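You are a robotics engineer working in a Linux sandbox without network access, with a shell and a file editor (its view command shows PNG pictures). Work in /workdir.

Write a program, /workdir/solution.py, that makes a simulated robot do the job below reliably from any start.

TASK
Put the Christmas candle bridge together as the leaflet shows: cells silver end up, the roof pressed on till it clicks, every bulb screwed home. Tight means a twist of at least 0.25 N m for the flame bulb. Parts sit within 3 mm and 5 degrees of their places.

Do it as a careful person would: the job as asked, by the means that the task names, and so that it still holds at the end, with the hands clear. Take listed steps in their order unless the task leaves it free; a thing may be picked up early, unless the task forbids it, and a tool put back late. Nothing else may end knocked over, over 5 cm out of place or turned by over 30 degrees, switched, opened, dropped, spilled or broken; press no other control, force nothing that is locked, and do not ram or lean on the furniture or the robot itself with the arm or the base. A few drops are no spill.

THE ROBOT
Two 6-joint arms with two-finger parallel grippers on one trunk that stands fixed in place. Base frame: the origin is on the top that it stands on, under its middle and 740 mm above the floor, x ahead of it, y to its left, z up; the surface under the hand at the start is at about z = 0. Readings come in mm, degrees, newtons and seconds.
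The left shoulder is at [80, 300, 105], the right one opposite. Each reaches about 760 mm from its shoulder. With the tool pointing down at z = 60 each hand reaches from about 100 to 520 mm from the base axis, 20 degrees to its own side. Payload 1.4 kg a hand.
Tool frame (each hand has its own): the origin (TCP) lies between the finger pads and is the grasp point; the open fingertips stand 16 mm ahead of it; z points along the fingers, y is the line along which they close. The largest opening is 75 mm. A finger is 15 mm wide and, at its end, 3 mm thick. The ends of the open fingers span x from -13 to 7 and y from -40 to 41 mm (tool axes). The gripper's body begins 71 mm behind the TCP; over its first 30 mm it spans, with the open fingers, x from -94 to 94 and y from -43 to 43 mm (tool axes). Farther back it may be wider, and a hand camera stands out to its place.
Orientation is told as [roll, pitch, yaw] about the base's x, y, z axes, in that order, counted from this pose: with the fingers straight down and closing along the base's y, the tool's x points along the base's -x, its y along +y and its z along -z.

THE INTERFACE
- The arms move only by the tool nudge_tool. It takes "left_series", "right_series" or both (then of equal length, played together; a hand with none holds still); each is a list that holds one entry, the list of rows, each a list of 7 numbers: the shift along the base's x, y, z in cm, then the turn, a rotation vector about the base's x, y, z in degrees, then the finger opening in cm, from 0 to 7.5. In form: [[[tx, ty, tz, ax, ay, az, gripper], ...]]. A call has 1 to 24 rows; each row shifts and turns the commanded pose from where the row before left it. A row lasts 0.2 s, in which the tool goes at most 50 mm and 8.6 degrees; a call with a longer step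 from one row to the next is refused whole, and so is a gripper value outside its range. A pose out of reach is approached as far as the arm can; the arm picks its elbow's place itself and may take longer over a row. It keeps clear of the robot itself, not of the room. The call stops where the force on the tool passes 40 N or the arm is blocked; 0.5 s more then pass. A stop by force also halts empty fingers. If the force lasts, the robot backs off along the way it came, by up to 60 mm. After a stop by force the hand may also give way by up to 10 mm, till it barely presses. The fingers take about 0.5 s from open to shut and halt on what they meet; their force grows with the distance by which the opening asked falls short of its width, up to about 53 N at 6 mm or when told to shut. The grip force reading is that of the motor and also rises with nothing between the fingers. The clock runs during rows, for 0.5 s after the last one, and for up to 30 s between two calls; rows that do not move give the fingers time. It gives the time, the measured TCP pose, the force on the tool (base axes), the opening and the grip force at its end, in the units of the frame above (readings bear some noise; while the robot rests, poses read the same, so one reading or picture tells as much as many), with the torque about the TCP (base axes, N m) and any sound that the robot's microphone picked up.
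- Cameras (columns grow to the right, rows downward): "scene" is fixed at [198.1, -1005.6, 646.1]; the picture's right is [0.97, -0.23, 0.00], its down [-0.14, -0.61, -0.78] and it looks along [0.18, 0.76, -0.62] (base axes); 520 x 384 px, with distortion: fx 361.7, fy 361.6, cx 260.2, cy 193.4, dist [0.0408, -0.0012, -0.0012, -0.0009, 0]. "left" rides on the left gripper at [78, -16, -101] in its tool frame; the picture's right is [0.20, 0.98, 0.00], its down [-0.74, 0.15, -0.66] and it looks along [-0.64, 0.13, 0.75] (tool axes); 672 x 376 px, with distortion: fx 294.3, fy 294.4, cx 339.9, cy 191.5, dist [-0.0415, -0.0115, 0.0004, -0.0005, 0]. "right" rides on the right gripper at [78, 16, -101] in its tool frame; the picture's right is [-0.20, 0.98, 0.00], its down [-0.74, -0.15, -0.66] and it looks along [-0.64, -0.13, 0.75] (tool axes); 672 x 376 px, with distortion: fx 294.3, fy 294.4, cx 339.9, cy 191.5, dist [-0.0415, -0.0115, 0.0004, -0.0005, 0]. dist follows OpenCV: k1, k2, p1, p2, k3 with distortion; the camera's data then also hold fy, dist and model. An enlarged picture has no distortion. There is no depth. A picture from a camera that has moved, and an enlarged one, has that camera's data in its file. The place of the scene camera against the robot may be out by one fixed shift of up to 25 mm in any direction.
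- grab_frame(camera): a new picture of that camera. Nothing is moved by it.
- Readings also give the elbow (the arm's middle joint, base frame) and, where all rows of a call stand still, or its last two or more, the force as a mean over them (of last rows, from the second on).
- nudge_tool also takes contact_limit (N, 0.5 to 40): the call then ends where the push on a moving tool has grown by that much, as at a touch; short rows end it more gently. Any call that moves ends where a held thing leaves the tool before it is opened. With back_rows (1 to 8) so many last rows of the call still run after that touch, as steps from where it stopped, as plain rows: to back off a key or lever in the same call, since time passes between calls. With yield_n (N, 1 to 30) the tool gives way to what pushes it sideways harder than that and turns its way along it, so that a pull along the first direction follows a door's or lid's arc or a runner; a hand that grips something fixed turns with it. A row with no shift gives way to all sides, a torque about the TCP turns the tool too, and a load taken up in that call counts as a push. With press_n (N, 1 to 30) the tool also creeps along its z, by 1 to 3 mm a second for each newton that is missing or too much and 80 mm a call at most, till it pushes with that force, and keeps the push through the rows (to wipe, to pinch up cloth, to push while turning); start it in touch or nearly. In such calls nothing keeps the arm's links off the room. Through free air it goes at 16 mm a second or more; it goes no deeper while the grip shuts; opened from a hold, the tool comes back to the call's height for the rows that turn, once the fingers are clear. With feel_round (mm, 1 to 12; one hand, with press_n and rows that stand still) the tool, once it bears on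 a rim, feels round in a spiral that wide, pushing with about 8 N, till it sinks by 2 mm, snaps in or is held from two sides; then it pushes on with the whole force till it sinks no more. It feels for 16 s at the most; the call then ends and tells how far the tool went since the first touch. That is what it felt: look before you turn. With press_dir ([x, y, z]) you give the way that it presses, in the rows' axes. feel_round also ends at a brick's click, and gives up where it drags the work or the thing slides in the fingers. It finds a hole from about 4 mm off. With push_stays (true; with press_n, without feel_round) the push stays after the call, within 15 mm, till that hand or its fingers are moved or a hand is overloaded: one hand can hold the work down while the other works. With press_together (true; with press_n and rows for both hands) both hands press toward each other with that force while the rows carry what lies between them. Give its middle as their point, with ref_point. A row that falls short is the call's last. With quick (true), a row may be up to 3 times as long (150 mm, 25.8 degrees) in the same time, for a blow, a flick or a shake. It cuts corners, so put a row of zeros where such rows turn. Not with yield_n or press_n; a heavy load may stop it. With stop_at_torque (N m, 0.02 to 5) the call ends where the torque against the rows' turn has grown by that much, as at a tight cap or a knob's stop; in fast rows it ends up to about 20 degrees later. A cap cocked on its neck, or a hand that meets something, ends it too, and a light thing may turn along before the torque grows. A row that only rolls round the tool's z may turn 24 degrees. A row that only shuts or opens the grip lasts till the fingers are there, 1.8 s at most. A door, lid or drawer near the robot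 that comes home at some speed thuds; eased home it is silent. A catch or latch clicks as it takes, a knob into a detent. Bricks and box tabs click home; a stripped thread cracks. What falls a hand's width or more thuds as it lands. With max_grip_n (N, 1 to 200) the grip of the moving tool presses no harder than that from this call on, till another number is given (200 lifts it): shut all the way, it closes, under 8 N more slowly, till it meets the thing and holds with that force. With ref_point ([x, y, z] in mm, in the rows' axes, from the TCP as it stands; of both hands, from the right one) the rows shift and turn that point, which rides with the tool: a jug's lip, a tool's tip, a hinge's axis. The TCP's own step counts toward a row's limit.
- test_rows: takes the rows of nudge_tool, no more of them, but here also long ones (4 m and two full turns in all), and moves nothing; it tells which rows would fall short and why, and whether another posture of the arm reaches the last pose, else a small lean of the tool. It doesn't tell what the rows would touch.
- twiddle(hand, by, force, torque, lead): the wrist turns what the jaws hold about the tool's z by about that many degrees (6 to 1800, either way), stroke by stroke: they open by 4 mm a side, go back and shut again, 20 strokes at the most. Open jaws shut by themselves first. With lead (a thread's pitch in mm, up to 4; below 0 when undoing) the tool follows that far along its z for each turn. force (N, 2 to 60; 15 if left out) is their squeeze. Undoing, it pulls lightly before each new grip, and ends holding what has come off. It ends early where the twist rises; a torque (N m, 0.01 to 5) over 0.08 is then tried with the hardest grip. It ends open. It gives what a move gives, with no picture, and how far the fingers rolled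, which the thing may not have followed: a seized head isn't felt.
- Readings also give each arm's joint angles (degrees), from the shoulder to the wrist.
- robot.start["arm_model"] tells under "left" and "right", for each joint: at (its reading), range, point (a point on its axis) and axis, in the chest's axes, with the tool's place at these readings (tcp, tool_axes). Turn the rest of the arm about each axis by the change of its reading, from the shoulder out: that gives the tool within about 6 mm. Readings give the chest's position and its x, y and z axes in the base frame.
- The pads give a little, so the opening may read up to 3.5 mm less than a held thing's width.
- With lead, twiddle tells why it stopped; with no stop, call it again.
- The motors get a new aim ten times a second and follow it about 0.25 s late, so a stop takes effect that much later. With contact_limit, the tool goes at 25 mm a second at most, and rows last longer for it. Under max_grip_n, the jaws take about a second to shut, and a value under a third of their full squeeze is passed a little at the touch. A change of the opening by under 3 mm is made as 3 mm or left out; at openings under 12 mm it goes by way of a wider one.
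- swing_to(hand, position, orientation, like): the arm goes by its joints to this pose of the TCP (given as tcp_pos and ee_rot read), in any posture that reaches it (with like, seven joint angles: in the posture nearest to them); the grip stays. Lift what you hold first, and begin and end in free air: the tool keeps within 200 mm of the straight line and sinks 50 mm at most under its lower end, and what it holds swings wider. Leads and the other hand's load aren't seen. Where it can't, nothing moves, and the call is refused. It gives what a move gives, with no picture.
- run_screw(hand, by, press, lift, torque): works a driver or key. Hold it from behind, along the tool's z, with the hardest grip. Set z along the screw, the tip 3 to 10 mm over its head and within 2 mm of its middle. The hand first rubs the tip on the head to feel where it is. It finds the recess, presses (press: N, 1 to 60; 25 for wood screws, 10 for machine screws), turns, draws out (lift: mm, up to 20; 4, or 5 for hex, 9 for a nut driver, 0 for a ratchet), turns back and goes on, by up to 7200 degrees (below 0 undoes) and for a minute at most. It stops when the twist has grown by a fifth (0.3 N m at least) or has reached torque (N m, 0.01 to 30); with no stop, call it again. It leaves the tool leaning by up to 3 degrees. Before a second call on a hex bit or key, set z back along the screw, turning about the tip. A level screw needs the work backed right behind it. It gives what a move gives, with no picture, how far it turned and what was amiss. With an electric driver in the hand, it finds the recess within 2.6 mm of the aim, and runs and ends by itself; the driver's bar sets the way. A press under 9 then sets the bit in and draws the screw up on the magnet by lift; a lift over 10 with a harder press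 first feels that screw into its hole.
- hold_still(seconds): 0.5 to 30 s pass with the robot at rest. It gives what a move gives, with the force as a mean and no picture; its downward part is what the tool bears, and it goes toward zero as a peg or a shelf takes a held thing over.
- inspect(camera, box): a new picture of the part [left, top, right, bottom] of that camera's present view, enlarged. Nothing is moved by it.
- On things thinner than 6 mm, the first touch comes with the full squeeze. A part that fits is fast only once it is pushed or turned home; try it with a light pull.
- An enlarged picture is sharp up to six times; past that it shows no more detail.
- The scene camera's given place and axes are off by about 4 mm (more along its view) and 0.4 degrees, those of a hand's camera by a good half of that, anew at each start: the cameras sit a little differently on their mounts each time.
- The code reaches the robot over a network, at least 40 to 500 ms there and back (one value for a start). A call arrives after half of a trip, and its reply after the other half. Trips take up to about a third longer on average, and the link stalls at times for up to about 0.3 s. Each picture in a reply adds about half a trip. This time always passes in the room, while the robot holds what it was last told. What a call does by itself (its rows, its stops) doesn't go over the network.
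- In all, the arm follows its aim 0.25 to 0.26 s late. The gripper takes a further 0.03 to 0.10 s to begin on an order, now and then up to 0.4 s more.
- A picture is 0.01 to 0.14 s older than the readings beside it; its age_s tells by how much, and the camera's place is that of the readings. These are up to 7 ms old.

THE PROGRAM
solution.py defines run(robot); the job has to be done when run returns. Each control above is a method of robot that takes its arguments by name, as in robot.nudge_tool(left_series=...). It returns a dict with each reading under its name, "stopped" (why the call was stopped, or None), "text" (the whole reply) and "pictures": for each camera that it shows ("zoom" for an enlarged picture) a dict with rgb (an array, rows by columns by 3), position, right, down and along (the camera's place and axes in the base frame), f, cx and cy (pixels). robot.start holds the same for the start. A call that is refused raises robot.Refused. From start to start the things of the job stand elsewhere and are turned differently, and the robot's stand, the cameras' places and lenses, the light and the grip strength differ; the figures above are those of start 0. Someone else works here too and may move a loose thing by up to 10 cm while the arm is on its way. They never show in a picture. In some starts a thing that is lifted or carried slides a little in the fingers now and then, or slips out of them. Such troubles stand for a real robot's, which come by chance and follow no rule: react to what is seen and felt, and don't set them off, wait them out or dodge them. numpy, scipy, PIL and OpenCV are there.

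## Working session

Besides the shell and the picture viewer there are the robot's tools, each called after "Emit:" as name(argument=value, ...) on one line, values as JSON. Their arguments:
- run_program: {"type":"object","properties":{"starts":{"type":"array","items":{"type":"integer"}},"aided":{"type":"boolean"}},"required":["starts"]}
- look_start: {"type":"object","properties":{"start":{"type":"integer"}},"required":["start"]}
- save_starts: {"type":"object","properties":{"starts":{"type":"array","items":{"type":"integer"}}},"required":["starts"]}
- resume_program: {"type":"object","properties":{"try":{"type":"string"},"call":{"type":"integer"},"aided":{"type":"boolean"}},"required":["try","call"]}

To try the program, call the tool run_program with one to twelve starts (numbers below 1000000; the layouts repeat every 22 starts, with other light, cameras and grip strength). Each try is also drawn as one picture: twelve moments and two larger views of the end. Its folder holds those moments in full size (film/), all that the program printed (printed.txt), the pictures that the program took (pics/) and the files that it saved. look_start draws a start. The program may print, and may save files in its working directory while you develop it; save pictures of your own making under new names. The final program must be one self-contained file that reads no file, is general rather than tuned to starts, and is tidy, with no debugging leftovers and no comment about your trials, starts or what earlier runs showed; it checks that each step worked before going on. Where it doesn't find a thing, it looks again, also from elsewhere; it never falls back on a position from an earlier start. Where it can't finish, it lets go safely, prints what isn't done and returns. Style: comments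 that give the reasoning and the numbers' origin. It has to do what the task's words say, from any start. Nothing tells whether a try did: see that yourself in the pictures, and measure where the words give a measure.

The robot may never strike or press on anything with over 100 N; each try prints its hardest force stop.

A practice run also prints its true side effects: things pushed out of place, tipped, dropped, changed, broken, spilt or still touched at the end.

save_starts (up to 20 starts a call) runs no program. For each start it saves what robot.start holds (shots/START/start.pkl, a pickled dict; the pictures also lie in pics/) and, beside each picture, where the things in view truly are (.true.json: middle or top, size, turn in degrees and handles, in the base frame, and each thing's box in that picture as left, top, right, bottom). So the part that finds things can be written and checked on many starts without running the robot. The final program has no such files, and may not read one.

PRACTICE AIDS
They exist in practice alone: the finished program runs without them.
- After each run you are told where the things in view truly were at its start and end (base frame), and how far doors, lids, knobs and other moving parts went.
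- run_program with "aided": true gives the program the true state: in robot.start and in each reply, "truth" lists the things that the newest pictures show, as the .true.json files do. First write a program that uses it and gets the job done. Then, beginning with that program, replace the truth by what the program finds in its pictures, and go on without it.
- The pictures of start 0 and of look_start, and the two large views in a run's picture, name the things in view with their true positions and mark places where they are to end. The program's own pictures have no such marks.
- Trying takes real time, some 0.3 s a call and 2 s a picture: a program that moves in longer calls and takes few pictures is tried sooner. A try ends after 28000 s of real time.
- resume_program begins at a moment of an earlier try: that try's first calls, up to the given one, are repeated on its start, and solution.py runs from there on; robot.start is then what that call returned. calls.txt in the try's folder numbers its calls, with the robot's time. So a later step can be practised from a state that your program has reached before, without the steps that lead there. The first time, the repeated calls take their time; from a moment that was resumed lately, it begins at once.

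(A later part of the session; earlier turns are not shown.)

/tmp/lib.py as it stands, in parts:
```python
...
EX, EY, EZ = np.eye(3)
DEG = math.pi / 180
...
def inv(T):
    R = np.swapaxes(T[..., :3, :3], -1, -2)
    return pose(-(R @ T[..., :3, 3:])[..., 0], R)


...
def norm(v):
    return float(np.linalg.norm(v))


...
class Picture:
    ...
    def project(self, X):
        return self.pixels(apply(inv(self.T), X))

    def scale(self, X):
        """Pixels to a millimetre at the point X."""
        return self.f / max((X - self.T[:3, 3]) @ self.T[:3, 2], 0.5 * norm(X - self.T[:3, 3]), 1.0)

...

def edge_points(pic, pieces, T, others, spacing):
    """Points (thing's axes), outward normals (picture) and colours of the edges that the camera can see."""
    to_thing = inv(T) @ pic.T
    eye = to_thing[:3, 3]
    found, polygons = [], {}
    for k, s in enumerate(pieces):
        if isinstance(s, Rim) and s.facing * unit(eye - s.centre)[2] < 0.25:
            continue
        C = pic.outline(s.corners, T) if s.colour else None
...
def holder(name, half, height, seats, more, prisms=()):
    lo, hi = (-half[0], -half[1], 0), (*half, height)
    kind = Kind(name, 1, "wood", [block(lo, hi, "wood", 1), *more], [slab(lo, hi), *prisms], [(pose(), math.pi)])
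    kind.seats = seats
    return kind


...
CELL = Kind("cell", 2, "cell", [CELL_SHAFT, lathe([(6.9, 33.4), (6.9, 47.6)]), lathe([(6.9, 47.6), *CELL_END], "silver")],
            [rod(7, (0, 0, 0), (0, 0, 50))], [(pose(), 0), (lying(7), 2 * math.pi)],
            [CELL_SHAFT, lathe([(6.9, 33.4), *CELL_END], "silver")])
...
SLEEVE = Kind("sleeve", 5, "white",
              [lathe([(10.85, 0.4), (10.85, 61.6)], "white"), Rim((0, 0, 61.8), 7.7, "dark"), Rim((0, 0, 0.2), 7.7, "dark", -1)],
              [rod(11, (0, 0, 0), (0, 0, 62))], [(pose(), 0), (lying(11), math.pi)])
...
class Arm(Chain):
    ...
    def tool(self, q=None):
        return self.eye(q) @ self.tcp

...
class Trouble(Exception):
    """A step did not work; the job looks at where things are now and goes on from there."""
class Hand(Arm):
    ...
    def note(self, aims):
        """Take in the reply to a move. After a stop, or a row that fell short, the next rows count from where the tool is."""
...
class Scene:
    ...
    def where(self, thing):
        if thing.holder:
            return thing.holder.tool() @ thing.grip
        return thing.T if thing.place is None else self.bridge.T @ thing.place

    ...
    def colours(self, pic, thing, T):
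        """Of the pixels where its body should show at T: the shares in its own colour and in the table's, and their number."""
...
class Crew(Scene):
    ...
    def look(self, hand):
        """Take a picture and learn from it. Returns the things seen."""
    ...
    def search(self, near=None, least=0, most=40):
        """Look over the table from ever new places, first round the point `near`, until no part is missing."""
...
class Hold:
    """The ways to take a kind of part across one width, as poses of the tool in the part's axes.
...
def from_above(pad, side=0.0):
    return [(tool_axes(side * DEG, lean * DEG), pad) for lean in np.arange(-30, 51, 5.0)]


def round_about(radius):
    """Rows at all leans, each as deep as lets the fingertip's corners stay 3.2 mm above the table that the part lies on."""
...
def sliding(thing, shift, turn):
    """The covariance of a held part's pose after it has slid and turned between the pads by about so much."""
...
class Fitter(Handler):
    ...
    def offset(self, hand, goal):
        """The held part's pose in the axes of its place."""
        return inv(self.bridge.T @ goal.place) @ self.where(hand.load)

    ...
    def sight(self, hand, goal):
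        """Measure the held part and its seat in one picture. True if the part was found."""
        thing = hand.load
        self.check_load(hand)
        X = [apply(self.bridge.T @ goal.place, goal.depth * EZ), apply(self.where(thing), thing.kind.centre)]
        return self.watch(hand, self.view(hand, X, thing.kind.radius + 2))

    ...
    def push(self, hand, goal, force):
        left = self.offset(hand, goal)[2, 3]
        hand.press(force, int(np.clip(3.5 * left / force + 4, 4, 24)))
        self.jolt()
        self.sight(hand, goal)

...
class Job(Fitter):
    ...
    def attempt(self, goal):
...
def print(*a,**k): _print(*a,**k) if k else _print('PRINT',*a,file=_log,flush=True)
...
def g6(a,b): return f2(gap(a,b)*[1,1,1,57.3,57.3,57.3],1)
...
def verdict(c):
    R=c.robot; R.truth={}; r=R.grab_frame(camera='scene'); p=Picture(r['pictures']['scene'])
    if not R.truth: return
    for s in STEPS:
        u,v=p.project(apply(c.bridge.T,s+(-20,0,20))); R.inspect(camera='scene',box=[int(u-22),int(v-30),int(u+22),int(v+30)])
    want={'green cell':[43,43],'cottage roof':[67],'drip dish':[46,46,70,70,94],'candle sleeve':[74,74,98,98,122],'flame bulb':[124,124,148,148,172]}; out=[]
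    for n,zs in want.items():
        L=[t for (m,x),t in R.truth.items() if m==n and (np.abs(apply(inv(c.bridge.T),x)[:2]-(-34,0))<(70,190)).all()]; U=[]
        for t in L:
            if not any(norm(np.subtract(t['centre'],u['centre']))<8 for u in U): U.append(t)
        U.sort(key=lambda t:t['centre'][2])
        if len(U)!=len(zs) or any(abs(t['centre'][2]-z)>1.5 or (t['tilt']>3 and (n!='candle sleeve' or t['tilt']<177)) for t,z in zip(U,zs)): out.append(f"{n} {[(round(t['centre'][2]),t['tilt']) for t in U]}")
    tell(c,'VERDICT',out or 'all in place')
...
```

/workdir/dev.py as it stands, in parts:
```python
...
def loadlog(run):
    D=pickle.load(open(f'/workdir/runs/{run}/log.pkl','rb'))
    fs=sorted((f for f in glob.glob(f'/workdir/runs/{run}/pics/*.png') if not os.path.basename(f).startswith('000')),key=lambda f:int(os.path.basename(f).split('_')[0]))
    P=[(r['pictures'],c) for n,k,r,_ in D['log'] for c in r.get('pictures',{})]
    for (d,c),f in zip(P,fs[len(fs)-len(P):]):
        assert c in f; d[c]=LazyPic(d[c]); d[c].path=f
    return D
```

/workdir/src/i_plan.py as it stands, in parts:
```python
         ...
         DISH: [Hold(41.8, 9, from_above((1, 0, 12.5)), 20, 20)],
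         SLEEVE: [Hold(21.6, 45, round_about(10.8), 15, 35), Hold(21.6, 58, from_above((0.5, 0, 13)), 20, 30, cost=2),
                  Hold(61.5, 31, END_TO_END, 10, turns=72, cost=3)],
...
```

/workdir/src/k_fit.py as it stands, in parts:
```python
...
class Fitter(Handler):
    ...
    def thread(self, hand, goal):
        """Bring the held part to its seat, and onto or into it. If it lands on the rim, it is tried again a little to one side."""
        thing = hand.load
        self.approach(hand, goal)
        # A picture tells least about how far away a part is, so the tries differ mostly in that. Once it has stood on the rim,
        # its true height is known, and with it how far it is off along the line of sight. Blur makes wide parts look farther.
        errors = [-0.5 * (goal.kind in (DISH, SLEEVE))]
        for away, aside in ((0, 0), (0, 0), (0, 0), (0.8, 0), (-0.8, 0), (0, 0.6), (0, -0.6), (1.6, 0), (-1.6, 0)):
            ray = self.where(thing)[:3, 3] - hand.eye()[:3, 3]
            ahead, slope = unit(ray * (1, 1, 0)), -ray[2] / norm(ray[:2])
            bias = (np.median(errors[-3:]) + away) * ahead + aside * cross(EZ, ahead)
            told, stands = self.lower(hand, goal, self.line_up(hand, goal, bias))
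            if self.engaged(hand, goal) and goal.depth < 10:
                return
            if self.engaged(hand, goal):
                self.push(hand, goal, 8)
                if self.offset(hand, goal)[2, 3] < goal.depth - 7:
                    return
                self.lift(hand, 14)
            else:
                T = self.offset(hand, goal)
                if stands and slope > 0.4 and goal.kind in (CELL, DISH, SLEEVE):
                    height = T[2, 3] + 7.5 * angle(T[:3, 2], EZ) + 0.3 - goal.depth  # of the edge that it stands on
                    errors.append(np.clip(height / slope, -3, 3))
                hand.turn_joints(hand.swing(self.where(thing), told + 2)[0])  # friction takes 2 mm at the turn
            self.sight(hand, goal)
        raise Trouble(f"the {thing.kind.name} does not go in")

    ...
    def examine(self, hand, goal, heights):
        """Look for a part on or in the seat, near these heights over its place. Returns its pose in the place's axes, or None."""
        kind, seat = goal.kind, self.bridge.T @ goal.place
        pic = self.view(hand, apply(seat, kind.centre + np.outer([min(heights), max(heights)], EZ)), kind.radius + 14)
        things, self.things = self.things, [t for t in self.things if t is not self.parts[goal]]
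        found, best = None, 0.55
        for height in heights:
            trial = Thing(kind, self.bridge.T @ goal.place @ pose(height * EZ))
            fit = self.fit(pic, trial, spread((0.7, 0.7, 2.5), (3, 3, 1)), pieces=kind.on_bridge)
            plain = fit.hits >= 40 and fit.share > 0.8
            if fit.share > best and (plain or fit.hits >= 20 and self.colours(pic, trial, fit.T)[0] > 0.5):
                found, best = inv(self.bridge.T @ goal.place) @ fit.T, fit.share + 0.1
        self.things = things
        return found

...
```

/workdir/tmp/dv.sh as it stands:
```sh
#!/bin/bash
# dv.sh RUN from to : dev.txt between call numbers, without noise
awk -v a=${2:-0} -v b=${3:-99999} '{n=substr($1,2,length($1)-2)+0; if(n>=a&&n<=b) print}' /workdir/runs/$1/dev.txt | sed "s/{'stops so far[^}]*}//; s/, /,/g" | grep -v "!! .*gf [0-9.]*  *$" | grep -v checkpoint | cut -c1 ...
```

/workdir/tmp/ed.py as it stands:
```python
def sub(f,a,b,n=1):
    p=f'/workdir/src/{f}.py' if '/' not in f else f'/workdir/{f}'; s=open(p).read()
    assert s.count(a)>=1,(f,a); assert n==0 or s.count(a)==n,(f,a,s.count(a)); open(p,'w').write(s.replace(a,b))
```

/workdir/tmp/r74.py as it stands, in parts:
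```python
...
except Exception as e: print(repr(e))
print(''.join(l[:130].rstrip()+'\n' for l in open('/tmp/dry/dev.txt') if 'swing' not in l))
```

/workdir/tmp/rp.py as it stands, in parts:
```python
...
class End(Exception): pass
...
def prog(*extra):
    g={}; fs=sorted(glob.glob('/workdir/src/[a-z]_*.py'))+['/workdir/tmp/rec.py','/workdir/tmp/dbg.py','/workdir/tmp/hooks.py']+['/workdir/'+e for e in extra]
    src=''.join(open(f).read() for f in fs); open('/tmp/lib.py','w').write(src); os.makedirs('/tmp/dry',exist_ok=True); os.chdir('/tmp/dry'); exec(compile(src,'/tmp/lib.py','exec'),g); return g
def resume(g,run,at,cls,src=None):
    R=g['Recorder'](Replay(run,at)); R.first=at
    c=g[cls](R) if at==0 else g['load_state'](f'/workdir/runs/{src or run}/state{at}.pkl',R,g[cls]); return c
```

View /workdir/tmp/a.png

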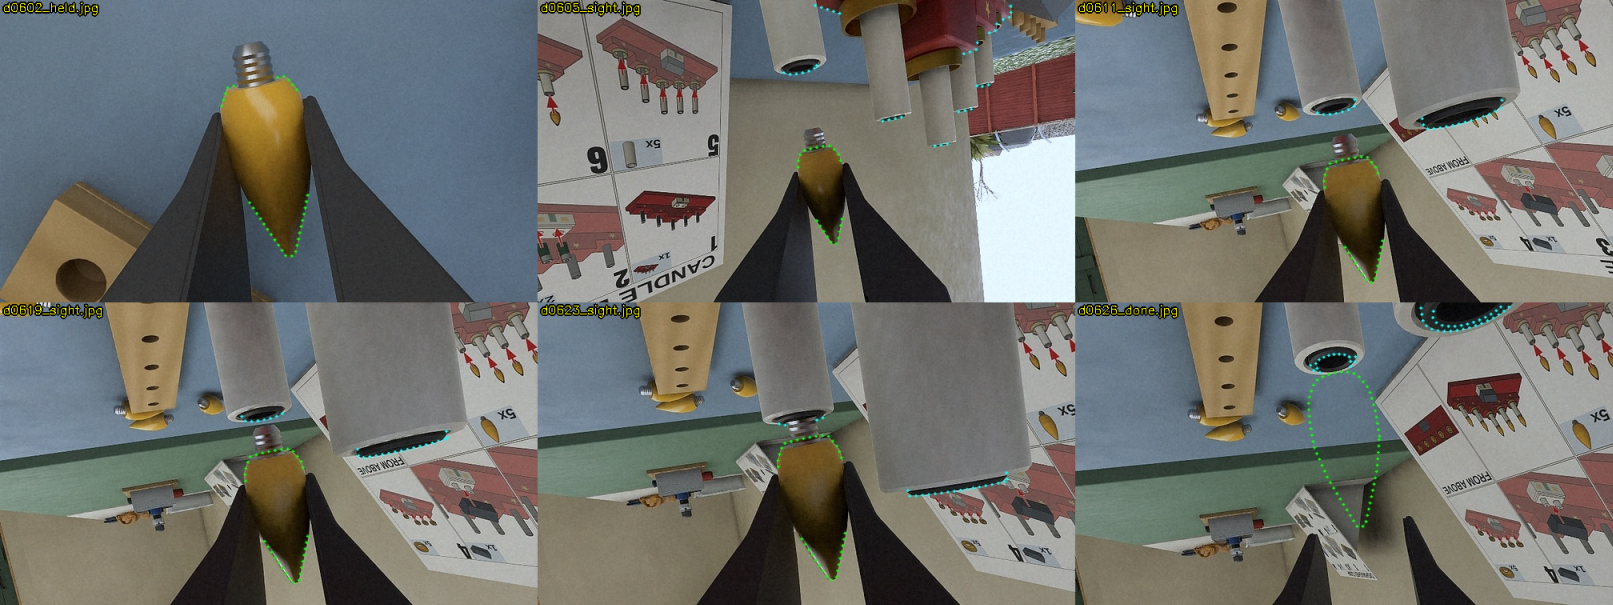

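```bash
cd /workdir && cat > tmp/r71.py <<'E'
from rp import *
G=prog(); c=resume(G,'034_start71',593,'Job'); G['_C'][:]=[c]; g6=G['g6']; goal=G['GOALS'][13]
fit=G['Scene'].fit
def f(s,pic,t,S,*a,**k):
    r=fit(s,pic,t,S,*a,**k)
    if t.holder: G['say'](c,'      fit',r.hits,r.total,g6(t.grip,G['inv'](t.holder.tool())@r.T))
    return r
G['Scene'].fit=f
try: c.attempt(goal)
except Exception as e: print(repr(e))
print(''.join(l[:130].rstrip()+'\n' for l in open('/tmp/dry/dev.txt') if 'swing' not in l))
D=loadlog('034_start71')
for n in (602,605,609,611,619,623):
    tr=D['log'][n-1][2].get('truth') or D['log'][n-2][2].get('truth') or []
    print(n,[(t['name'][-6:],t['centre'],t.get('tilt')) for t in tr if t['centre'][2]>30 and (t['name']=='flame bulb' or t['centre'][1]<-330 and 'sleeve' in t['name'])])
E
./py tmp/r71.py
```

```text
Trouble('it does not sit in its place')
[593] == bulb 1
[593] checkpoint 593 t 983.7 cpu 0
[593] choose bulb 1 5 cost 2.3
[593] take bulb right [155.0, -400.0, 10.0] tilt 90 lean 70 w 20.6
[602]       fit 98 102 [-0.2, -0.3, 1.3, 0.2, -3.7, -0.4]
[602]       fit 98 102 [-0.5, -0.4, 1.8, 0.2, -4.4, -0.5]
[602]   taken [-1.4, -0.3, 1.9, 4.2, -7.9, 1.4] 98/102 F[0.0, 0.3, -1.5] M[0.0, -0.03, 0.06] gap 20.0 gf 16.5
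[602] thread bulb 1 lean 62
[605]       fit 13 56 [-0.0, 0.0, 0.1, -0.0, -0.1, 0.0]
[605]       fit 55 60 [-0.6, -0.6, 6.5, 0.3, -6.8, -0.7]
[605]   SLID [-0.6, -0.6, 6.5, 0.3, -6.8, -0.7]
[605]   sight [4.6, 5.4, 23.7] tilt [-4.3, -4.7] 55/60 55/72
[609]       fit 41 66 [0.2, 0.1, -0.0, -0.0, -0.1, 0.0]
[609]       fit 45 66 [-0.1, -0.1, 1.2, 0.4, 1.2, -0.6]
[609]       fit 42 66 [-0.7, -0.5, 2.7, 0.7, 3.7, -0.9]
[609]       fit 44 65 [-0.0, -0.1, 1.0, 0.4, 1.6, -0.5]
[609]       fit 44 65 [-0.0, -0.2, 1.1, 0.4, 1.4, -0.6]
[609]   sight [0.3, 2.0, 25.5] tilt [0.1, -0.6] 44/65 68/104
[611]       fit 61 81 [0.2, 0.0, -0.3, 0.0, 0.5, -0.0]
[611]       fit 59 78 [0.1, -0.3, 0.6, 0.4, 3.0, -0.5]
[611]       fit 58 80 [-0.3, -0.4, 1.5, 0.6, 3.6, -0.7]
[611]       fit 57 80 [0.1, -0.1, 0.5, 0.3, 3.0, -0.3]
[611]       fit 57 80 [0.2, -0.0, 0.4, 0.3, 3.2, -0.3]
[611]   sight [-0.4, 1.7, 9.6] tilt [-1.1, -1.1] 57/80 35/39
[613]       fit 64 86 [0.2, 0.1, -0.3, -0.0, 0.4, 0.1]
[613]       fit 63 87 [0.9, -0.2, -0.7, 0.4, 3.9, -0.4]
[613]       fit 67 87 [1.0, -0.2, -0.9, 0.4, 4.3, -0.4]
[613]       fit 69 87 [0.8, 0.0, -0.5, 0.2, 3.3, -0.2]
[613]       fit 70 88 [1.1, 0.4, -1.6, -0.2, 1.5, 0.3]
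[613]   sight [-0.7, 1.4, 4.1] tilt [-0.2, -1.2] 70/88 33/35
[615]       fit 67 86 [0.1, 0.0, -0.2, -0.0, 0.2, 0.0]
[615]       fit 61 86 [2.2, 0.1, -3.9, 0.1, 10.3, 0.1]
[615]       fit 56 87 [0.6, -0.6, 0.2, 0.7, 4.9, -0.8]
[615]       fit 66 87 [0.8, -0.3, -0.7, 0.4, 3.7, -0.5]
[615]       fit 64 88 [1.0, 0.1, -1.4, -0.0, 1.7, 0.1]
[615]   sight [0.9, -0.2, 3.7] tilt [-0.1, -1.4] 64/88 36/36
[617]       fit 63 85 [0.1, 0.0, -0.1, -0.0, 0.1, 0.0]
[617]       fit 65 85 [0.7, -0.3, -0.4, 0.4, 3.5, -0.5]
[617]       fit 66 87 [3.5, 0.6, -6.2, -0.0, 12.4, 0.4]
[617]       fit 65 85 [0.7, -0.2, -0.5, 0.4, 3.5, -0.4]
[617]       fit 66 86 [0.8, 0.1, -1.2, -0.0, 1.4, 0.1]
[617]   sight [1.0, -0.3, 3.9] tilt [-0.1, -1.5] 66/86 34/37
[619]       fit 68 85 [0.1, -0.0, -0.2, 0.0, 0.2, -0.0]
[619]       fit 64 87 [0.1, -0.4, 0.4, 0.5, 2.3, -0.7]
[619]       fit 66 87 [0.1, -0.4, 0.3, 0.5, 2.5, -0.6]
[619]       fit 65 85 [0.5, 0.1, -0.8, 0.0, 1.1, 0.0]
[619]   sight [0.0, -0.6, 2.8] tilt [0.2, -1.6] 65/85 33/36
[623]       fit 63 77 [0.1, 0.0, -0.1, -0.0, 0.2, 0.0]
[623]       fit 60 75 [1.6, 0.2, -1.7, 0.1, 4.9, 0.0]
[623]       fit 65 75 [1.5, 0.1, -1.6, 0.2, 4.9, -0.1]
[623]       fit 57 75 [1.0, 0.3, -1.5, -0.1, 2.1, 0.3]
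[623]   sight [0.6, -2.9, -3.9] tilt [1.4, -0.7] 57/75 23/26
[625]   !! right F[-0.1, -0.9, -1.8] M[-0.02, -0.02, -0.02] gap 28.8 gf 0.0  {'heard': 'thud'}
[626]   examine bulb 1 28/116 48/76 NONE bridge [-1.5, 0.2, -0.4]
[627]   examine bulb 1 31/105 49/75 NONE bridge [-1.5, 0.2, -0.4]
[630]   examine bulb 1 7/51 27/44 NONE bridge [-1.6, 0.1, -0.4]
[633]   examine bulb 1 9/97 90/94 NONE bridge [-1.4, -0.2, -0.4]
[633] TROUBLE it does not sit in its place ['<module>', 'attempt']

602 []
605 []
609 []
611 []
619 []
623 []
```

```bash
cd /workdir && cat > tmp/r71b.py <<'E'
from rp import *
import cv2
G=prog(); c=resume(G,'034_start71',593,'Job'); G['_C'][:]=[c]; goal=G['GOALS'][13]; ims=[]
w=G['Handler'].watch
def watch(s,hand,pic):
    r=w(s,hand,pic); n=len(c.robot.log)+c.robot.first
    if n in (602,605,619,623):
        t=hand.load; T=s.where(t); im=np.clip(pic.rgb,0,255).astype(np.uint8)[...,::-1].copy(); k=2.2 if n>605 or n==602 else 4
        im=cv2.resize(im,None,fx=k,fy=k,interpolation=cv2.INTER_CUBIC)
        for u,v in G['edge_points'](pic,t.kind.close,T,[],4)[1]: cv2.circle(im,(round((u+.5)*k),round((v+.5)*k)),1,(0,255,0),-1)
        u,v=(pic.project(G['apply'](T,np.array([0,0,20.])))*k).astype(int); ims.append(cv2.getRectSubPix(im,(400,620),(float(u),float(v))))
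        print(n,'ray vs axis',round(np.degrees(G['angle'](T[:3,2],pic.T[:3,3]-G['apply'](T,t.kind.centre)))),'cam z',pic.T[2,3].round(),t.grip[:3,3].round(1),t.grip[:3,2].round(2))
    return r
G['Handler'].watch=watch
try: c.attempt(goal)
except Exception as e: print(repr(e))
cv2.imwrite('/workdir/tmp/a.png',np.hstack(ims))
E
./py tmp/r71b.py
```

```text
602 ray vs axis 99 cam z 179.0 [21.6 -0.3 20.8] [-0.88  0.01 -0.47]
605 ray vs axis 91 cam z 139.0 [21.  -0.9 27.2] [-0.82  0.02 -0.57]
619 ray vs axis 92 cam z 135.0 [22.  -0.6 26.1] [-0.83  0.02 -0.55]
623 ray vs axis 92 cam z 126.0 [22.1 -0.5 26. ] [-0.84  0.02 -0.55]
Trouble('it does not sit in its place')
```

View /workdir/tmp/a.png

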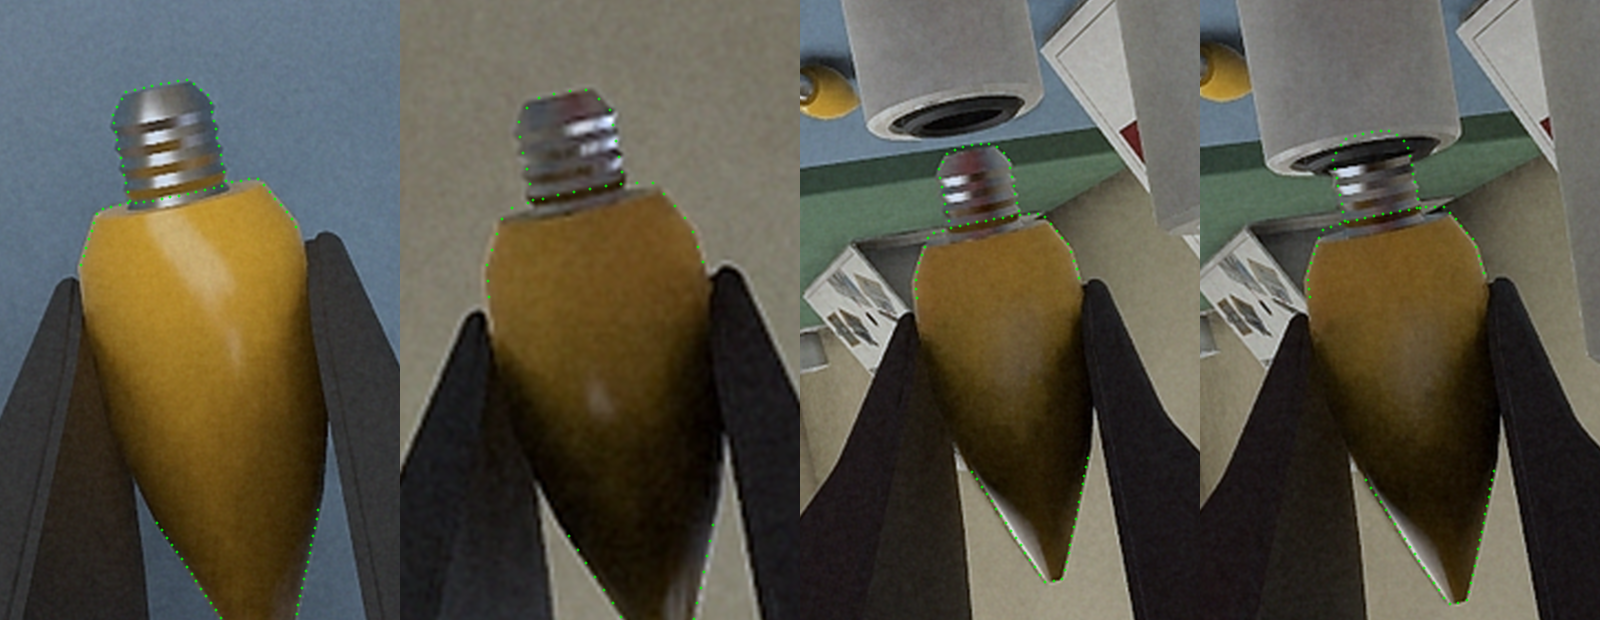

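```bash
cd /workdir && grep -H thud runs/03[1-4]*/dev.txt | cut -c6-100; cat > tmp/bulbs.py <<'E'
import glob,re,sys,math
rows=[]
for f in sorted(sum([glob.glob(f'runs/{a}*/dev.txt') for a in sys.argv[2:]],[])):
    cur=None
    for l in open(f):
        m=re.search(r'\[(\d+)\] thread (\S+).* lean (-?\d+)',l)
        if m: cur=dict(f=f[5:-8],n=m.group(1),lean=int(m.group(3)),tries=0,last=None,prev='',end=None) if m.group(2)==sys.argv[1] else None; cur and rows.append(cur); continue
        if not cur or cur['end']: continue
        if 'sight' in l and 'tilt' in l:
            cur['tries']+=cur['prev']=='down'; cur['last']=eval(re.search(r'sight (\[.*?\])',l).group(1)); cur['tilt']=eval(re.search(r'tilt (\[.*?\])',l).group(1)); cur['prev']='s'
        elif 'swing' in l: cur['prev']='down' if eval(re.search(r'swing (\[.*?\])',l).group(1))[2]<0.5 else 'up'
        elif 'examine' in l or 'TROUBLE' in l: cur['end']='NONE' if 'NONE' in l else 'T' if 'TROUBLE' in l else 'ok'
for r in sorted(rows,key=lambda r:r['lean']):
    if r['last']: print(f"{r['lean']}:{r['tries']}/{math.hypot(*r['last'][:2]):.1f}/{r['last'][2]:.1f}/{math.hypot(*r['tilt']):.0f}"+('' if r['end']=='ok' else f" <{r['end']} {r['f']} {r['n']}>"),end='  ')
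E
python3 tmp/bulbs.py bulb 031 033 034
```

```text
034_start71/dev.txt:[625]   !! right F[-0.1, -0.9, -1.8] M[-0.02, -0.02, -0.02] gap 28.8 gf 0.0
46:2/1.1/-5.8/0  46:1/5.2/8.3/22 <T 034_start74 1168>  47:2/0.6/-4.8/1  48:2/0.2/-4.8/1  48:1/0.4/-4.8/1  48:2/3.9/-4.2/3  53:1/1.2/-4.7/1  54:1/1.3/-4.6/0  54:2/1.2/-4.8/1  55:1/0.5/-5.2/1  55:2/1.1/-5.2/2  55:2/0.6/-4.8/1  55:2/0.9/-3.9/0  55:2/1.0/-5.3/1  55:1/0.4/-2.9/0  55:4/4.4/-4.9/2  55:1/0.4/-5.0/1  55:2/1.5/-4.8/1  55:1/0.5/-4.1/1  55:2/1.9/-4.9/0  55:2/1.7/-4.7/1  55:3/0.3/-3.2/1  55:1/0.6/-4.9/1  55:2/1.0/-4.9/1  56:1/0.7/-4.9/0  56:1/0.6/-4.4/1  56:2/1.9/-4.3/0  56:2/1.2/-4.9/0  56:1/0.9/-5.1/0  56:1/0.9/-5.3/2  56:1/0.5/-5.0/1  56:3/0.9/-5.1/1  56:1/1.0/-4.7/1  56:1/1.9/-3.7/1  56:1/0.6/-5.0/1  56:1/0.9/-5.3/1  56:1/0.8/-5.0/1  56:4/1.8/-4.9/1  56:1/0.3/-5.4/1  56:1/0.7/-4.9/1  56:1/0.2/-5.1/0  56:1/1.6/-5.0/1  56:1/1.0/-5.1/1  56:3/1.0/-5.0/1  56:3/1.0/-5.0/1  56:2/0.4/-4.9/1  58:2/2.5/-4.2/0  59:2/0.3/-4.1/1  60:2/1.4/-4.4/1  60:1/0.7/-4.5/2  61:1/0.5/-4.9/0  61:1/1.3/-5.1/1  61:3/3.3/-3.2/1  62:1/1.0/-4.8/1  62:1/3.0/-3.9/2 <NONE 034_start71 602>  63:5/0.6/-5.0/1  65:1/3.0/-6.1/5  65:1/1.5/-3.0/1  65:4/0.4/-3.7/2  65:1/0.4/-4.9/1  66:1/4.3/-5.0/6  66:1/3.0/-4.8/6  70:4/1.4/-3.4/1  71:1/2.2/-4.2/0  71:1/2.8/-5.5/4  73:7/1.2/-5.7/1  77:2/0.3/-3.4/1  77:1/1.0/-5.5/1  86:1/0.6/-5.7/1  90:3/0.5/-4.3/1  91:8/1.5/3.6/0 <T 031_start56 723>  97:7/2.5/-4.6/2  
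```

```bash
cd /workdir && cat > tmp/e2.py <<'E'
from ed import sub
sub('j_hand','''def sliding(thing, shift, turn):
    """The covariance of a held part's pose after it has slid and turned between the pads by about so much."""
    arm = -thing.grip[:3, :3] @ thing.hold.point
    turns = np.array([EX * 0.3, EY, EZ * 0.3]) * turn * DEG
''','''def sliding(thing, shift, turn, across=0.35):
    """The covariance of a held part's pose after it has slid and turned along the pads by about so much, and less across."""
    arm = -thing.grip[:3, :3] @ thing.hold.point
    turns = np.array([EX * across, EY, EZ * across]) * turn * DEG
''')
sub('j_hand',"np.diag([shift, 0.4 * shift, shift])","np.diag([shift, across * shift, shift])")
sub('j_hand','''        best = None
''','''        best, across = None, 0.04 if thing.kind in (CELL, SLEEVE) else 0.35  # a straight wall stays flat on the pads
''')
sub('j_hand',"sliding(thing, shift, turn), tool","sliding(thing, shift, turn, across if shift > 1 else 0.35), tool")
E
./py tmp/e2.py; cat > tmp/r74.py <<'E'
from rp import *
import cv2
G=prog(); c=resume(G,'034_start74',470,'Job'); G['_C'][:]=[c]; g6=G['g6']; ims=[]
fit=G['Scene'].fit
def f(s,pic,t,S,*a,**k):
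    r=fit(s,pic,t,S,*a,**k)
    if t.holder and len(c.robot.log)>20: G['say'](c,'      fit',r.hits,r.total,g6(t.grip,G['inv'](t.holder.tool())@r.T))
    return r
G['Scene'].fit=f
w=G['Handler'].watch
def watch(s,hand,pic):
    r=w(s,hand,pic); n=len(c.robot.log)+c.robot.first
    if n in (488,493,495,497,499):
        t=hand.load; T=s.where(t); im=np.clip(pic.rgb,0,255).astype(np.uint8)[...,::-1].copy(); k=9/pic.scale(T[:3,3])*.85
        im=cv2.resize(im,None,fx=k,fy=k,interpolation=cv2.INTER_CUBIC)
        for u,v in G['edge_points'](pic,t.kind.close,T,[],4)[1]: cv2.circle(im,(round((u+.5)*k),round((v+.5)*k)),1,(0,255,0),-1)
        u,v=(pic.project(G['apply'](T,np.array([0,0,35.])))*k).astype(int); ims.append(cv2.getRectSubPix(im,(300,620),(float(u),float(v))))
    if n>=499: raise End()
    return r
G['Handler'].watch=watch
try: c.attempt(G['GOALS'][8])
except Exception as e: print(repr(e))
print(''.join(l[:130].rstrip()+'\n' for l in open('/tmp/dry/dev.txt') if 'swing' not in l))
cv2.imwrite('/workdir/tmp/a.png',np.hstack(ims))
E
./py tmp/r74.py | tail -32
```

```text
End('call 490: inspect instead of nudge_tool')
[470] == sleeve 1
[470] checkpoint 470 t 590.3 cpu 0
[470] choose sleeve 1 5 cost 0.1
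[470] take sleeve right [210.0, 82.0, -0.0] tilt 0 lean 35 w 21.6
[479]   taken [-2.5, 0.1, -0.0, -0.3, -1.5, 0.2] 106/112 F[-0.5, -0.3, -1.7] M[0.04, 0.02, -0.01] gap 20.8 gf 10.7
[479] thread sleeve 1 lean 33
[482]   sight [-4.4, -0.8, 9.3] tilt [0.6, 0.0] 50/73 265/294
[484]   sight [-0.8, -0.2, 5.6] tilt [-1.4, -0.2] 58/81 243/291
[486]   sight [2.0, 0.2, 5.3] tilt [-1.5, -0.1] 68/83 253/289
[488]   sight [1.5, 0.2, 3.0] tilt [-0.9, -0.0] 53/79 245/288
```

View /workdir/tmp/a.png

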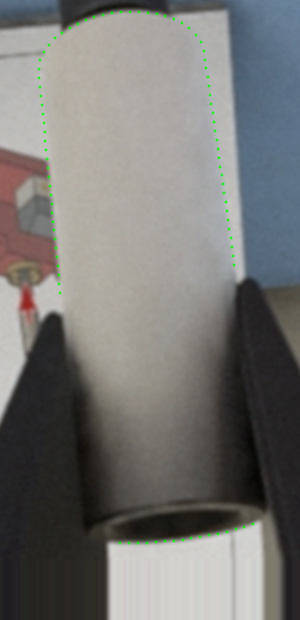

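```bash
cd /workdir && cat >> tmp/rp.py <<'E'
def passive(c,hand,until,act):
    """feed the logged moves to the hand, and call act() at each enlarged picture"""
    R=c.robot; P=[v for v in R.__dict__.values() if isinstance(v,Replay)][0]
    while P.n+P.first<until:
        n=P.D['log'][P.n][0]
        if n=='inspect': act()
        elif n=='grab_frame': c.look(hand)
        else: hand.reply=getattr(R,n)(); hand.note([])
E
python3 - <<'E'
s=open('/workdir/tmp/r74.py').read()
s=s.replace("    if n>=499: raise End()\n","    if n==488: raise End()\n").replace("print(''.join","hand=[h for h in c.hands if h.load][0]; passive(c,hand,509,lambda:c.sight(hand,G['GOALS'][8]))\nprint(''.join").replace("(488,493,495,497,499)","(488,493,495,499,509)")
open('/workdir/tmp/r74.py','w').write(s)
E
./py tmp/r74.py | tail -52
```

```text
[470] checkpoint 470 t 590.3 cpu 0
[470] choose sleeve 1 5 cost 0.1
[470] take sleeve right [210.0, 82.0, -0.0] tilt 0 lean 35 w 21.6
[479]   taken [-2.5, 0.1, -0.0, -0.3, -1.5, 0.2] 106/112 F[-0.5, -0.3, -1.7] M[0.04, 0.02, -0.01] gap 20.8 gf 10.7
[479] thread sleeve 1 lean 33
[482]   sight [-4.4, -0.8, 9.3] tilt [0.6, 0.0] 50/73 265/294
[484]   sight [-0.8, -0.2, 5.6] tilt [-1.4, -0.2] 58/81 243/291
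[486]   sight [2.0, 0.2, 5.3] tilt [-1.5, -0.1] 68/83 253/289
[493]       fit 41 81 [0.3, -0.2, 0.0, 0.2, 0.3, -0.1]
[493]       fit 57 82 [4.0, -0.0, -3.7, 0.1, 4.4, -0.1]
[493]       fit 37 79 [8.4, 1.4, -8.7, -0.8, 13.0, 0.6]
[493]       fit 58 82 [4.0, -0.0, -3.6, 0.1, 4.1, -0.1]
[493]       fit 55 80 [4.3, -0.0, -4.0, 0.1, 5.2, -0.1]
[493]   SLID [4.0, -0.0, -3.7, 0.1, 4.4, -0.1]
[493]   sight [-0.4, -0.2, 5.4] tilt [2.8, 0.7] 55/80 246/290
[495]       fit 70 79 [0.2, 0.1, -0.3, -0.1, 1.0, 0.0]
[495]       fit 67 79 [0.3, 0.1, -0.6, -0.0, 2.4, 0.0]
[495]       fit 67 79 [0.3, 0.1, -0.6, -0.0, 2.4, 0.0]
[495]       fit 67 79 [0.4, 0.1, -0.6, -0.0, 2.5, 0.0]
[495]   sight [7.3, 0.1, 7.5] tilt [-9.2, 2.8] 67/79 177/219
[497]       fit 67 81 [0.1, 0.0, -0.2, 0.0, 0.5, -0.0]
[497]       fit 67 81 [0.2, 0.0, -0.3, 0.0, 1.2, -0.0]
[497]       fit 67 81 [0.2, 0.0, -0.3, 0.0, 1.1, -0.0]
[497]       fit 68 81 [0.2, 0.0, -0.3, 0.0, 1.2, -0.0]
[497]   sight [6.8, -1.5, 7.8] tilt [-11.9, 5.0] 68/81 173/214
[499]       fit 76 78 [0.1, 0.0, -0.1, 0.0, 0.5, -0.0]
[499]       fit 76 78 [0.3, 0.0, -0.3, -0.0, 1.1, 0.0]
[499]   sight [8.8, -3.3, 9.7] tilt [-11.4, 8.4] 76/78 174/214
[501]       fit 62 73 [-0.1, 0.0, 0.2, 0.0, -0.5, 0.0]
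[501]       fit 63 73 [-0.5, -0.0, 0.7, 0.0, -2.1, -0.0]
[501]       fit 61 73 [-0.4, -0.0, 0.6, 0.0, -1.9, -0.0]
[501]       fit 63 73 [-0.5, -0.0, 0.7, 0.0, -2.1, -0.0]
[501]   sight [13.0, -4.6, 12.6] tilt [-20.2, 10.7] 63/73 172/196
[503]       fit 68 77 [-0.1, 0.0, 0.1, 0.0, -0.3, -0.0]
[503]       fit 69 77 [-0.3, 0.0, 0.4, 0.0, -1.2, -0.0]
[503]       fit 69 77 [-0.3, -0.0, 0.4, 0.0, -1.2, -0.0]
[503]       fit 69 77 [-0.3, 0.0, 0.4, 0.0, -1.2, -0.0]
[503]   sight [16.4, -6.6, 7.5] tilt [-19.7, 11.3] 69/77 170/190
[505]       fit 61 72 [-0.0, -0.0, 0.0, 0.0, -0.1, -0.0]
[505]       fit 62 72 [-0.2, -0.0, 0.3, 0.0, -0.8, -0.0]
[505]       fit 61 72 [-0.2, -0.0, 0.3, 0.0, -0.9, -0.0]
[505]       fit 62 72 [-0.2, -0.0, 0.3, 0.0, -0.8, -0.0]
[505]   sight [19.4, -7.5, 10.1] tilt [-20.0, 11.3] 62/72 170/197
[507]       fit 68 71 [-0.0, -0.1, 0.1, 0.1, -0.1, -0.1]
[507]       fit 67 70 [-0.2, -0.2, 0.3, 0.1, -0.6, -0.1]
[507]   sight [18.1, -10.1, 14.7] tilt [-23.9, 14.5] 67/70 158/179
[509]       fit 68 77 [-0.1, -0.0, 0.1, 0.0, -0.2, -0.0]
[509]       fit 72 77 [-0.4, -0.1, 0.6, 0.0, -1.0, -0.0]
[509]       fit 72 77 [-0.4, -0.1, 0.6, 0.0, -1.0, -0.0]
[509]       fit 72 77 [-0.4, -0.1, 0.5, 0.0, -0.9, -0.0]
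[509]   sight [16.4, -11.2, 9.4] tilt [-23.9, 14.8] 72/77 175/194
```

View /workdir/tmp/a.png

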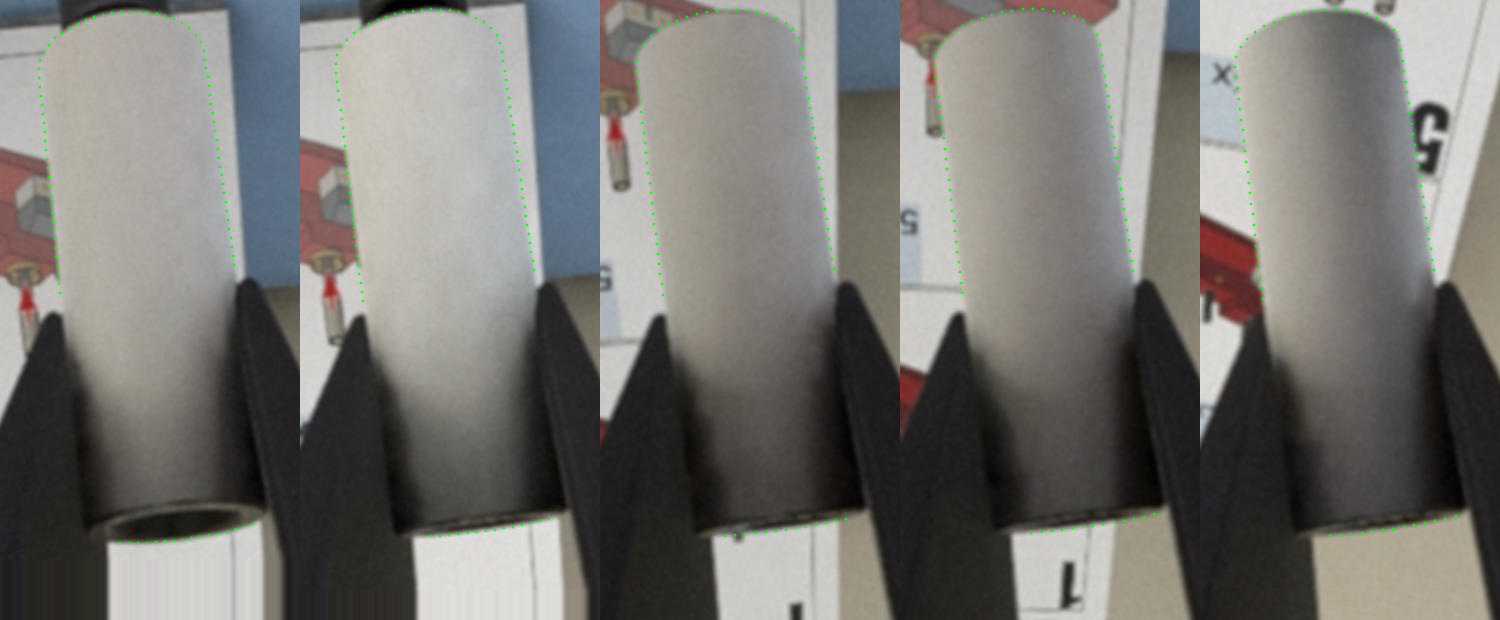

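```bash
cd /workdir && cat > tmp/e3.py <<'E'
from ed import sub
sub('i_plan',"Hold(21.6, 45, round_about(10.8), 15, 35), Hold(21.6, 58, from_above((0.5, 0, 13)), 20, 30, cost=2)","Hold(21.6, 45, round_about(10.8), 25, 35), Hold(21.6, 58, from_above((0.5, 0, 13)), 25, 30, cost=2)")
sub('k_fit','''                self.push(hand, goal, 8)
                if self.offset(hand, goal)[2, 3] < goal.depth - 7:
''','''                self.push(hand, goal, 8)
                x, y, z = self.offset(hand, goal)[:3, 3]
                if math.hypot(x, y) > 10:
                    raise Trouble(f"the {thing.kind.name} has gone down beside its place")
                if z < goal.depth - 7:
''')
sub('k_fit','''            plain = fit.hits >= 40 and fit.share > 0.8
            if fit.share > best and (plain or fit.hits >= 20 and self.colours(pic, trial, fit.T)[0] > 0.5):
                found, best = inv(self.bridge.T @ goal.place) @ fit.T, fit.share + 0.1
''','''            T = inv(self.bridge.T @ goal.place) @ fit.T
            plain = fit.hits >= 40 and fit.share > 0.8 and kind is not SLEEVE  # a bare post has much the outline of a sleeve
            if fit.share > best and norm(T[:2, 3]) < 2.5 and (plain or fit.hits >= 20 and self.colours(pic, trial, fit.T)[0] > 0.5):
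                found, best = T, fit.share + 0.1
''')
E
./py tmp/e3.py; grep -h "examine \(bulb\|the roof\)" runs/03[1-4]*/dev.txt | grep -v NONE | python3 -c "
import sys,re,math,collections
D=collections.defaultdict(list)
for l in sys.stdin:
    v=eval(re.search(r'\[[-\d., ]+\] \[',l[8:]).group(0)[:-2]); D[l.split()[2]].append(round(math.hypot(*v[:2]),1))
for k,v in D.items(): print(k,len(v),sorted(v)[-8:])"; W=140 tmp/dv.sh 034_start90 225 335 | cut -c1-110 | head -100
```

```text
the 15 [0.4, 0.4, 0.4, 0.4, 0.6, 0.6, 0.9, 1.0]
bulb 731 [1.6, 1.6, 1.7, 1.9, 2.2, 2.3, 2.3, 2.4]
[225]   sight [0.8,-0.9,3.7] tilt [-0.9,0.2] 330/351 263/269 
[227]   sight [-0.7,-0.6,1.9] tilt [-0.5,0.1] 335/356 252/259 
[229]   sight [1.5,-1.7,4.3] tilt [-1.0,0.4] 330/348 261/270 
[231]   sight [-1.3,-0.5,1.7] tilt [-0.5,0.2] 336/356 255/261 
[233]   sight [-1.7,-0.1,3.4] tilt [-0.7,0.2] 332/355 258/268 
[234]   swing [0.1,-0.5,-0.7] tilt [-0.2,-0.1] F[-3.0,1.1,-1.7] M[0.01,0.0,0.03] gap 41.2 gf 16.3  
[235]   swing [-0.9,-0.1,-1.7] tilt [0.0,-0.2] F[2.8,-0.8,6.6] M[0.04,0.0,0.06] gap 41.2 gf 15.7  
[236]   sight [-0.9,-0.9,-1.3] tilt [-0.1,0.0] 340/357 241/247 
[237]   swing [0.1,-1.5,5.6] tilt [-1.1,0.4] F[3.2,-1.0,-0.2] M[0.0,0.0,0.05] gap 41.2 gf 16.3  
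[238]   sight [0.6,-1.5,5.4] tilt [-1.1,0.4] 334/356 267/270 
[240]   sight [-1.9,-0.1,3.6] tilt [-0.7,0.2] 333/354 253/261 
[242]   sight [0.2,-1.2,5.7] tilt [-1.2,0.4] 328/348 261/270 
[244]   sight [-0.9,-0.8,3.7] tilt [-0.9,0.4] 334/357 259/268 
[246]   sight [-0.8,-0.9,3.2] tilt [-0.8,0.3] 332/357 261/269 
[248]   sight [0.6,-1.0,3.2] tilt [-0.9,0.3] 337/354 251/268 
[249]   swing [2.2,-1.4,-1.5] tilt [-0.3,-0.0] F[-3.0,0.6,-0.4] M[0.02,0.0,0.04] gap 41.2 gf 16.3  
[250]   swing [2.3,-1.4,-2.3] tilt [-0.0,-0.1] F[-3.7,1.5,4.2] M[0.02,0.05,0.01] gap 41.2 gf 16.4  
[251]   sight [2.5,-1.8,-1.5] tilt [-0.1,0.1] 341/354 253/267 
[252]   swing [2.0,-1.4,3.8] tilt [-0.9,0.3] F[1.0,0.0,-1.3] M[0.04,0.01,0.01] gap 41.2 gf 16.4  
[253]   sight [2.0,-1.6,3.6] tilt [-0.8,0.3] 326/351 239/290 
[255]   sight [-0.4,-0.1,3.2] tilt [-0.6,0.2] 327/353 255/263 
[256]   swing [-1.4,0.7,-0.1] tilt [-0.2,-0.1] F[-0.9,0.0,-0.3] M[-0.02,0.05,0.02] gap 41.2 gf 16.0  
[257]   swing [-0.8,0.5,-2.1] tilt [0.1,-0.2] F[-4.3,0.7,-0.6] M[0.02,0.01,-0.02] gap 41.2 gf 16.0  
[258]   swing [-0.7,0.3,-2.6] tilt [0.4,-0.1] F[-3.4,1.6,5.3] M[0.05,-0.04,-0.01] gap 41.2 gf 15.9  
[259]   sight [-0.5,-0.8,-1.8] tilt [0.2,0.2] 340/360 231/245 
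[260]   swing [-0.3,-0.6,5.3] tilt [-0.7,0.5] F[2.2,-0.4,0.0] M[-0.01,0.04,-0.03] gap 41.2 gf 16.3  
[261]   sight [-0.1,-0.6,4.9] tilt [-0.7,0.6] 337/355 259/267 
[263]   sight [-0.0,-0.9,4.5] tilt [-0.7,0.6] 327/353 259/267 
[265]   sight [0.1,-1.1,4.3] tilt [-0.7,0.6] 339/354 253/268 
[267]   sight [0.3,-1.3,4.3] tilt [-0.7,0.6] 334/354 247/266 
[269]   sight [1.3,-3.4,3.7] tilt [-0.8,0.6] 329/348 273/290 
[271]   sight [1.1,-3.4,3.6] tilt [-0.8,0.6] 329/348 277/292 
[273]   sight [-0.5,-2.4,1.7] tilt [-0.4,0.5] 330/355 253/266 
[275]   sight [1.2,-3.1,3.7] tilt [-0.8,0.7] 332/349 277/289 
[277]   sight [1.1,-2.9,4.0] tilt [-0.8,0.7] 323/347 288/293 
[278]   swing [-2.0,-1.2,-1.2] tilt [0.1,0.2] F[-0.4,-0.1,1.2] M[-0.01,0.04,-0.03] gap 41.2 gf 15.7  
[279]   swing [-2.0,-1.2,-1.9] tilt [0.3,0.1] F[-1.4,0.8,5.0] M[0.03,0.05,-0.01] gap 41.2 gf 15.8  
[280]   swing [-2.1,-1.2,-2.3] tilt [0.7,-0.0] F[-1.3,1.0,8.0] M[-0.01,-0.02,0.0] gap 41.2 gf 16.2  
[281]   sight [-2.0,-2.4,-1.5] tilt [0.5,-0.1] 334/354 239/253 
[282]   swing [-2.8,-2.0,5.3] tilt [-0.8,0.4] F[0.9,-1.4,0.5] M[0.04,0.04,0.03] gap 41.2 gf 16.5  
[283]   sight [-2.9,-1.8,4.8] tilt [-0.7,0.3] 328/354 259/269 
[285]   sight [-1.6,-2.3,5.1] tilt [-0.8,0.4] 325/348 253/270 
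[287]   sight [1.6,-2.0,4.2] tilt [-0.8,0.4] 326/346 275/291 
[289]   sight [-0.6,-0.9,2.0] tilt [-0.4,0.3] 323/350 258/265 
[291]   sight [-0.5,-0.9,2.0] tilt [-0.4,0.3] 329/352 255/265 
[292]   swing [-0.9,-0.4,-0.2] tilt [-0.1,0.0] F[-1.4,0.4,-0.3] M[-0.01,0.03,0.0] gap 41.2 gf 16.1  
[293]   swing [-0.4,-0.7,-2.1] tilt [0.3,-0.1] F[-4.0,2.0,0.6] M[0.0,-0.04,-0.04] gap 41.2 gf 16.1  
[294]   swing [-0.2,-0.7,-2.3] tilt [0.5,-0.3] F[-3.9,1.1,3.4] M[0.0,-0.04,-0.01] gap 41.2 gf 15.7  
[295]   sight [-0.4,-1.5,-1.7] tilt [0.4,0.1] 339/356 236/249 
[296]   swing [-1.1,-1.0,4.8] tilt [-0.6,0.3] F[2.5,-1.2,1.7] M[0.02,0.01,0.03] gap 41.2 gf 16.2  
[297]   sight [-1.0,-0.8,4.5] tilt [-0.6,0.4] 332/358 257/267 
[299]   sight [-0.6,-1.1,4.6] tilt [-0.6,0.5] 328/349 248/267 
[301]   sight [0.7,-1.5,3.9] tilt [-0.7,0.5] 332/352 253/269 
[302]   swing [2.3,-2.1,-1.7] tilt [0.0,0.1] F[-3.9,1.9,-1.6] M[0.01,0.0,-0.02] gap 41.2 gf 16.0  
[303]   swing [2.6,-2.2,-2.1] tilt [0.2,-0.0] F[-3.1,0.2,3.3] M[0.0,0.01,-0.02] gap 41.2 gf 16.1  
[304]   swing [2.4,-2.2,-2.9] tilt [0.4,-0.1] F[-4.8,1.9,8.1] M[-0.03,0.01,-0.04] gap 41.2 gf 16.7  
[305]   sight [2.7,-3.0,-1.5] tilt [0.3,-0.1] 340/353 248/264 
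[306]   swing [1.9,-2.7,4.7] tilt [-0.6,0.2] F[3.0,-1.0,0.5] M[0.04,0.02,0.0] gap 41.2 gf 15.8  
[307]   sight [1.9,-2.5,4.3] tilt [-0.5,0.2] 326/345 236/294 
[309]   sight [-0.7,-0.9,3.5] tilt [-0.3,0.1] 328/352 255/267 
[311]   sight [-0.8,-0.6,3.2] tilt [-0.3,0.1] 332/351 252/267 
[313]   sight [-0.4,0.3,3.3] tilt [-0.2,0.1] 335/353 251/263 
[314]   swing [0.5,0.5,-0.8] tilt [0.3,-0.2] F[-3.8,0.9,-2.5] M[-0.02,0.01,-0.02] gap 41.2 gf 16.0  
[315]   swing [0.7,0.8,-2.3] tilt [0.5,-0.3] F[-4.6,1.0,0.2] M[-0.01,0.02,0.05] gap 41.2 gf 15.8  
[316]   swing [0.9,0.7,-2.8] tilt [0.7,-0.4] F[-3.9,2.1,4.0] M[-0.05,-0.05,-0.01] gap 41.2 gf 16.7  
[317]   sight [1.2,0.2,-1.7] tilt [0.5,-0.1] 342/354 231/245 
[318]   swing [1.3,0.6,5.2] tilt [-0.5,0.2] F[1.5,-1.5,0.2] M[0.02,0.02,-0.01] gap 41.2 gf 16.2  
[319]   sight [1.3,0.8,5.0] tilt [-0.4,0.3] 329/352 260/268 
[321]   sight [-0.2,-1.7,4.2] tilt [-0.4,0.2] 324/349 252/267 
[323]   sight [-0.1,-2.4,4.1] tilt [-0.4,0.3] 325/346 252/270 
[325]   sight [1.2,-2.9,5.2] tilt [-0.7,0.4] 329/343 270/291 
[327]   sight [0.9,-2.9,4.0] tilt [-0.5,0.3] 330/346 253/272 
[328]   swing [1.1,-3.6,-2.1] tilt [0.3,-0.2] F[-2.7,1.7,1.7] M[0.01,0.03,-0.02] gap 41.2 gf 16.3  
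[329]   swing [1.3,-3.7,-2.5] tilt [0.5,-0.2] F[-3.5,0.8,4.8] M[0.02,0.04,-0.07] gap 41.2 gf 16.4  
[330]   swing [1.4,-3.8,-2.7] tilt [0.6,-0.2] F[-1.1,0.0,11.4] M[0.06,0.15,-0.02] gap 41.2 gf 15.7  
[331]   sight [1.1,-4.5,-1.6] tilt [0.4,-0.2] 339/352 260/284 
[332]   swing [1.3,-4.7,2.6] tilt [-0.3,-0.0] F[-0.2,0.3,-2.2] M[-0.06,0.03,0.03] gap 41.2 gf 16.4  
[333]   sight [1.2,-4.5,2.3] tilt [-0.2,-0.0] 318/339 230/293 
[333] TROUBLE the dish does not go in ['achieve','attempt','thread']
[334] lay [219.0,167.0,19.0]
```

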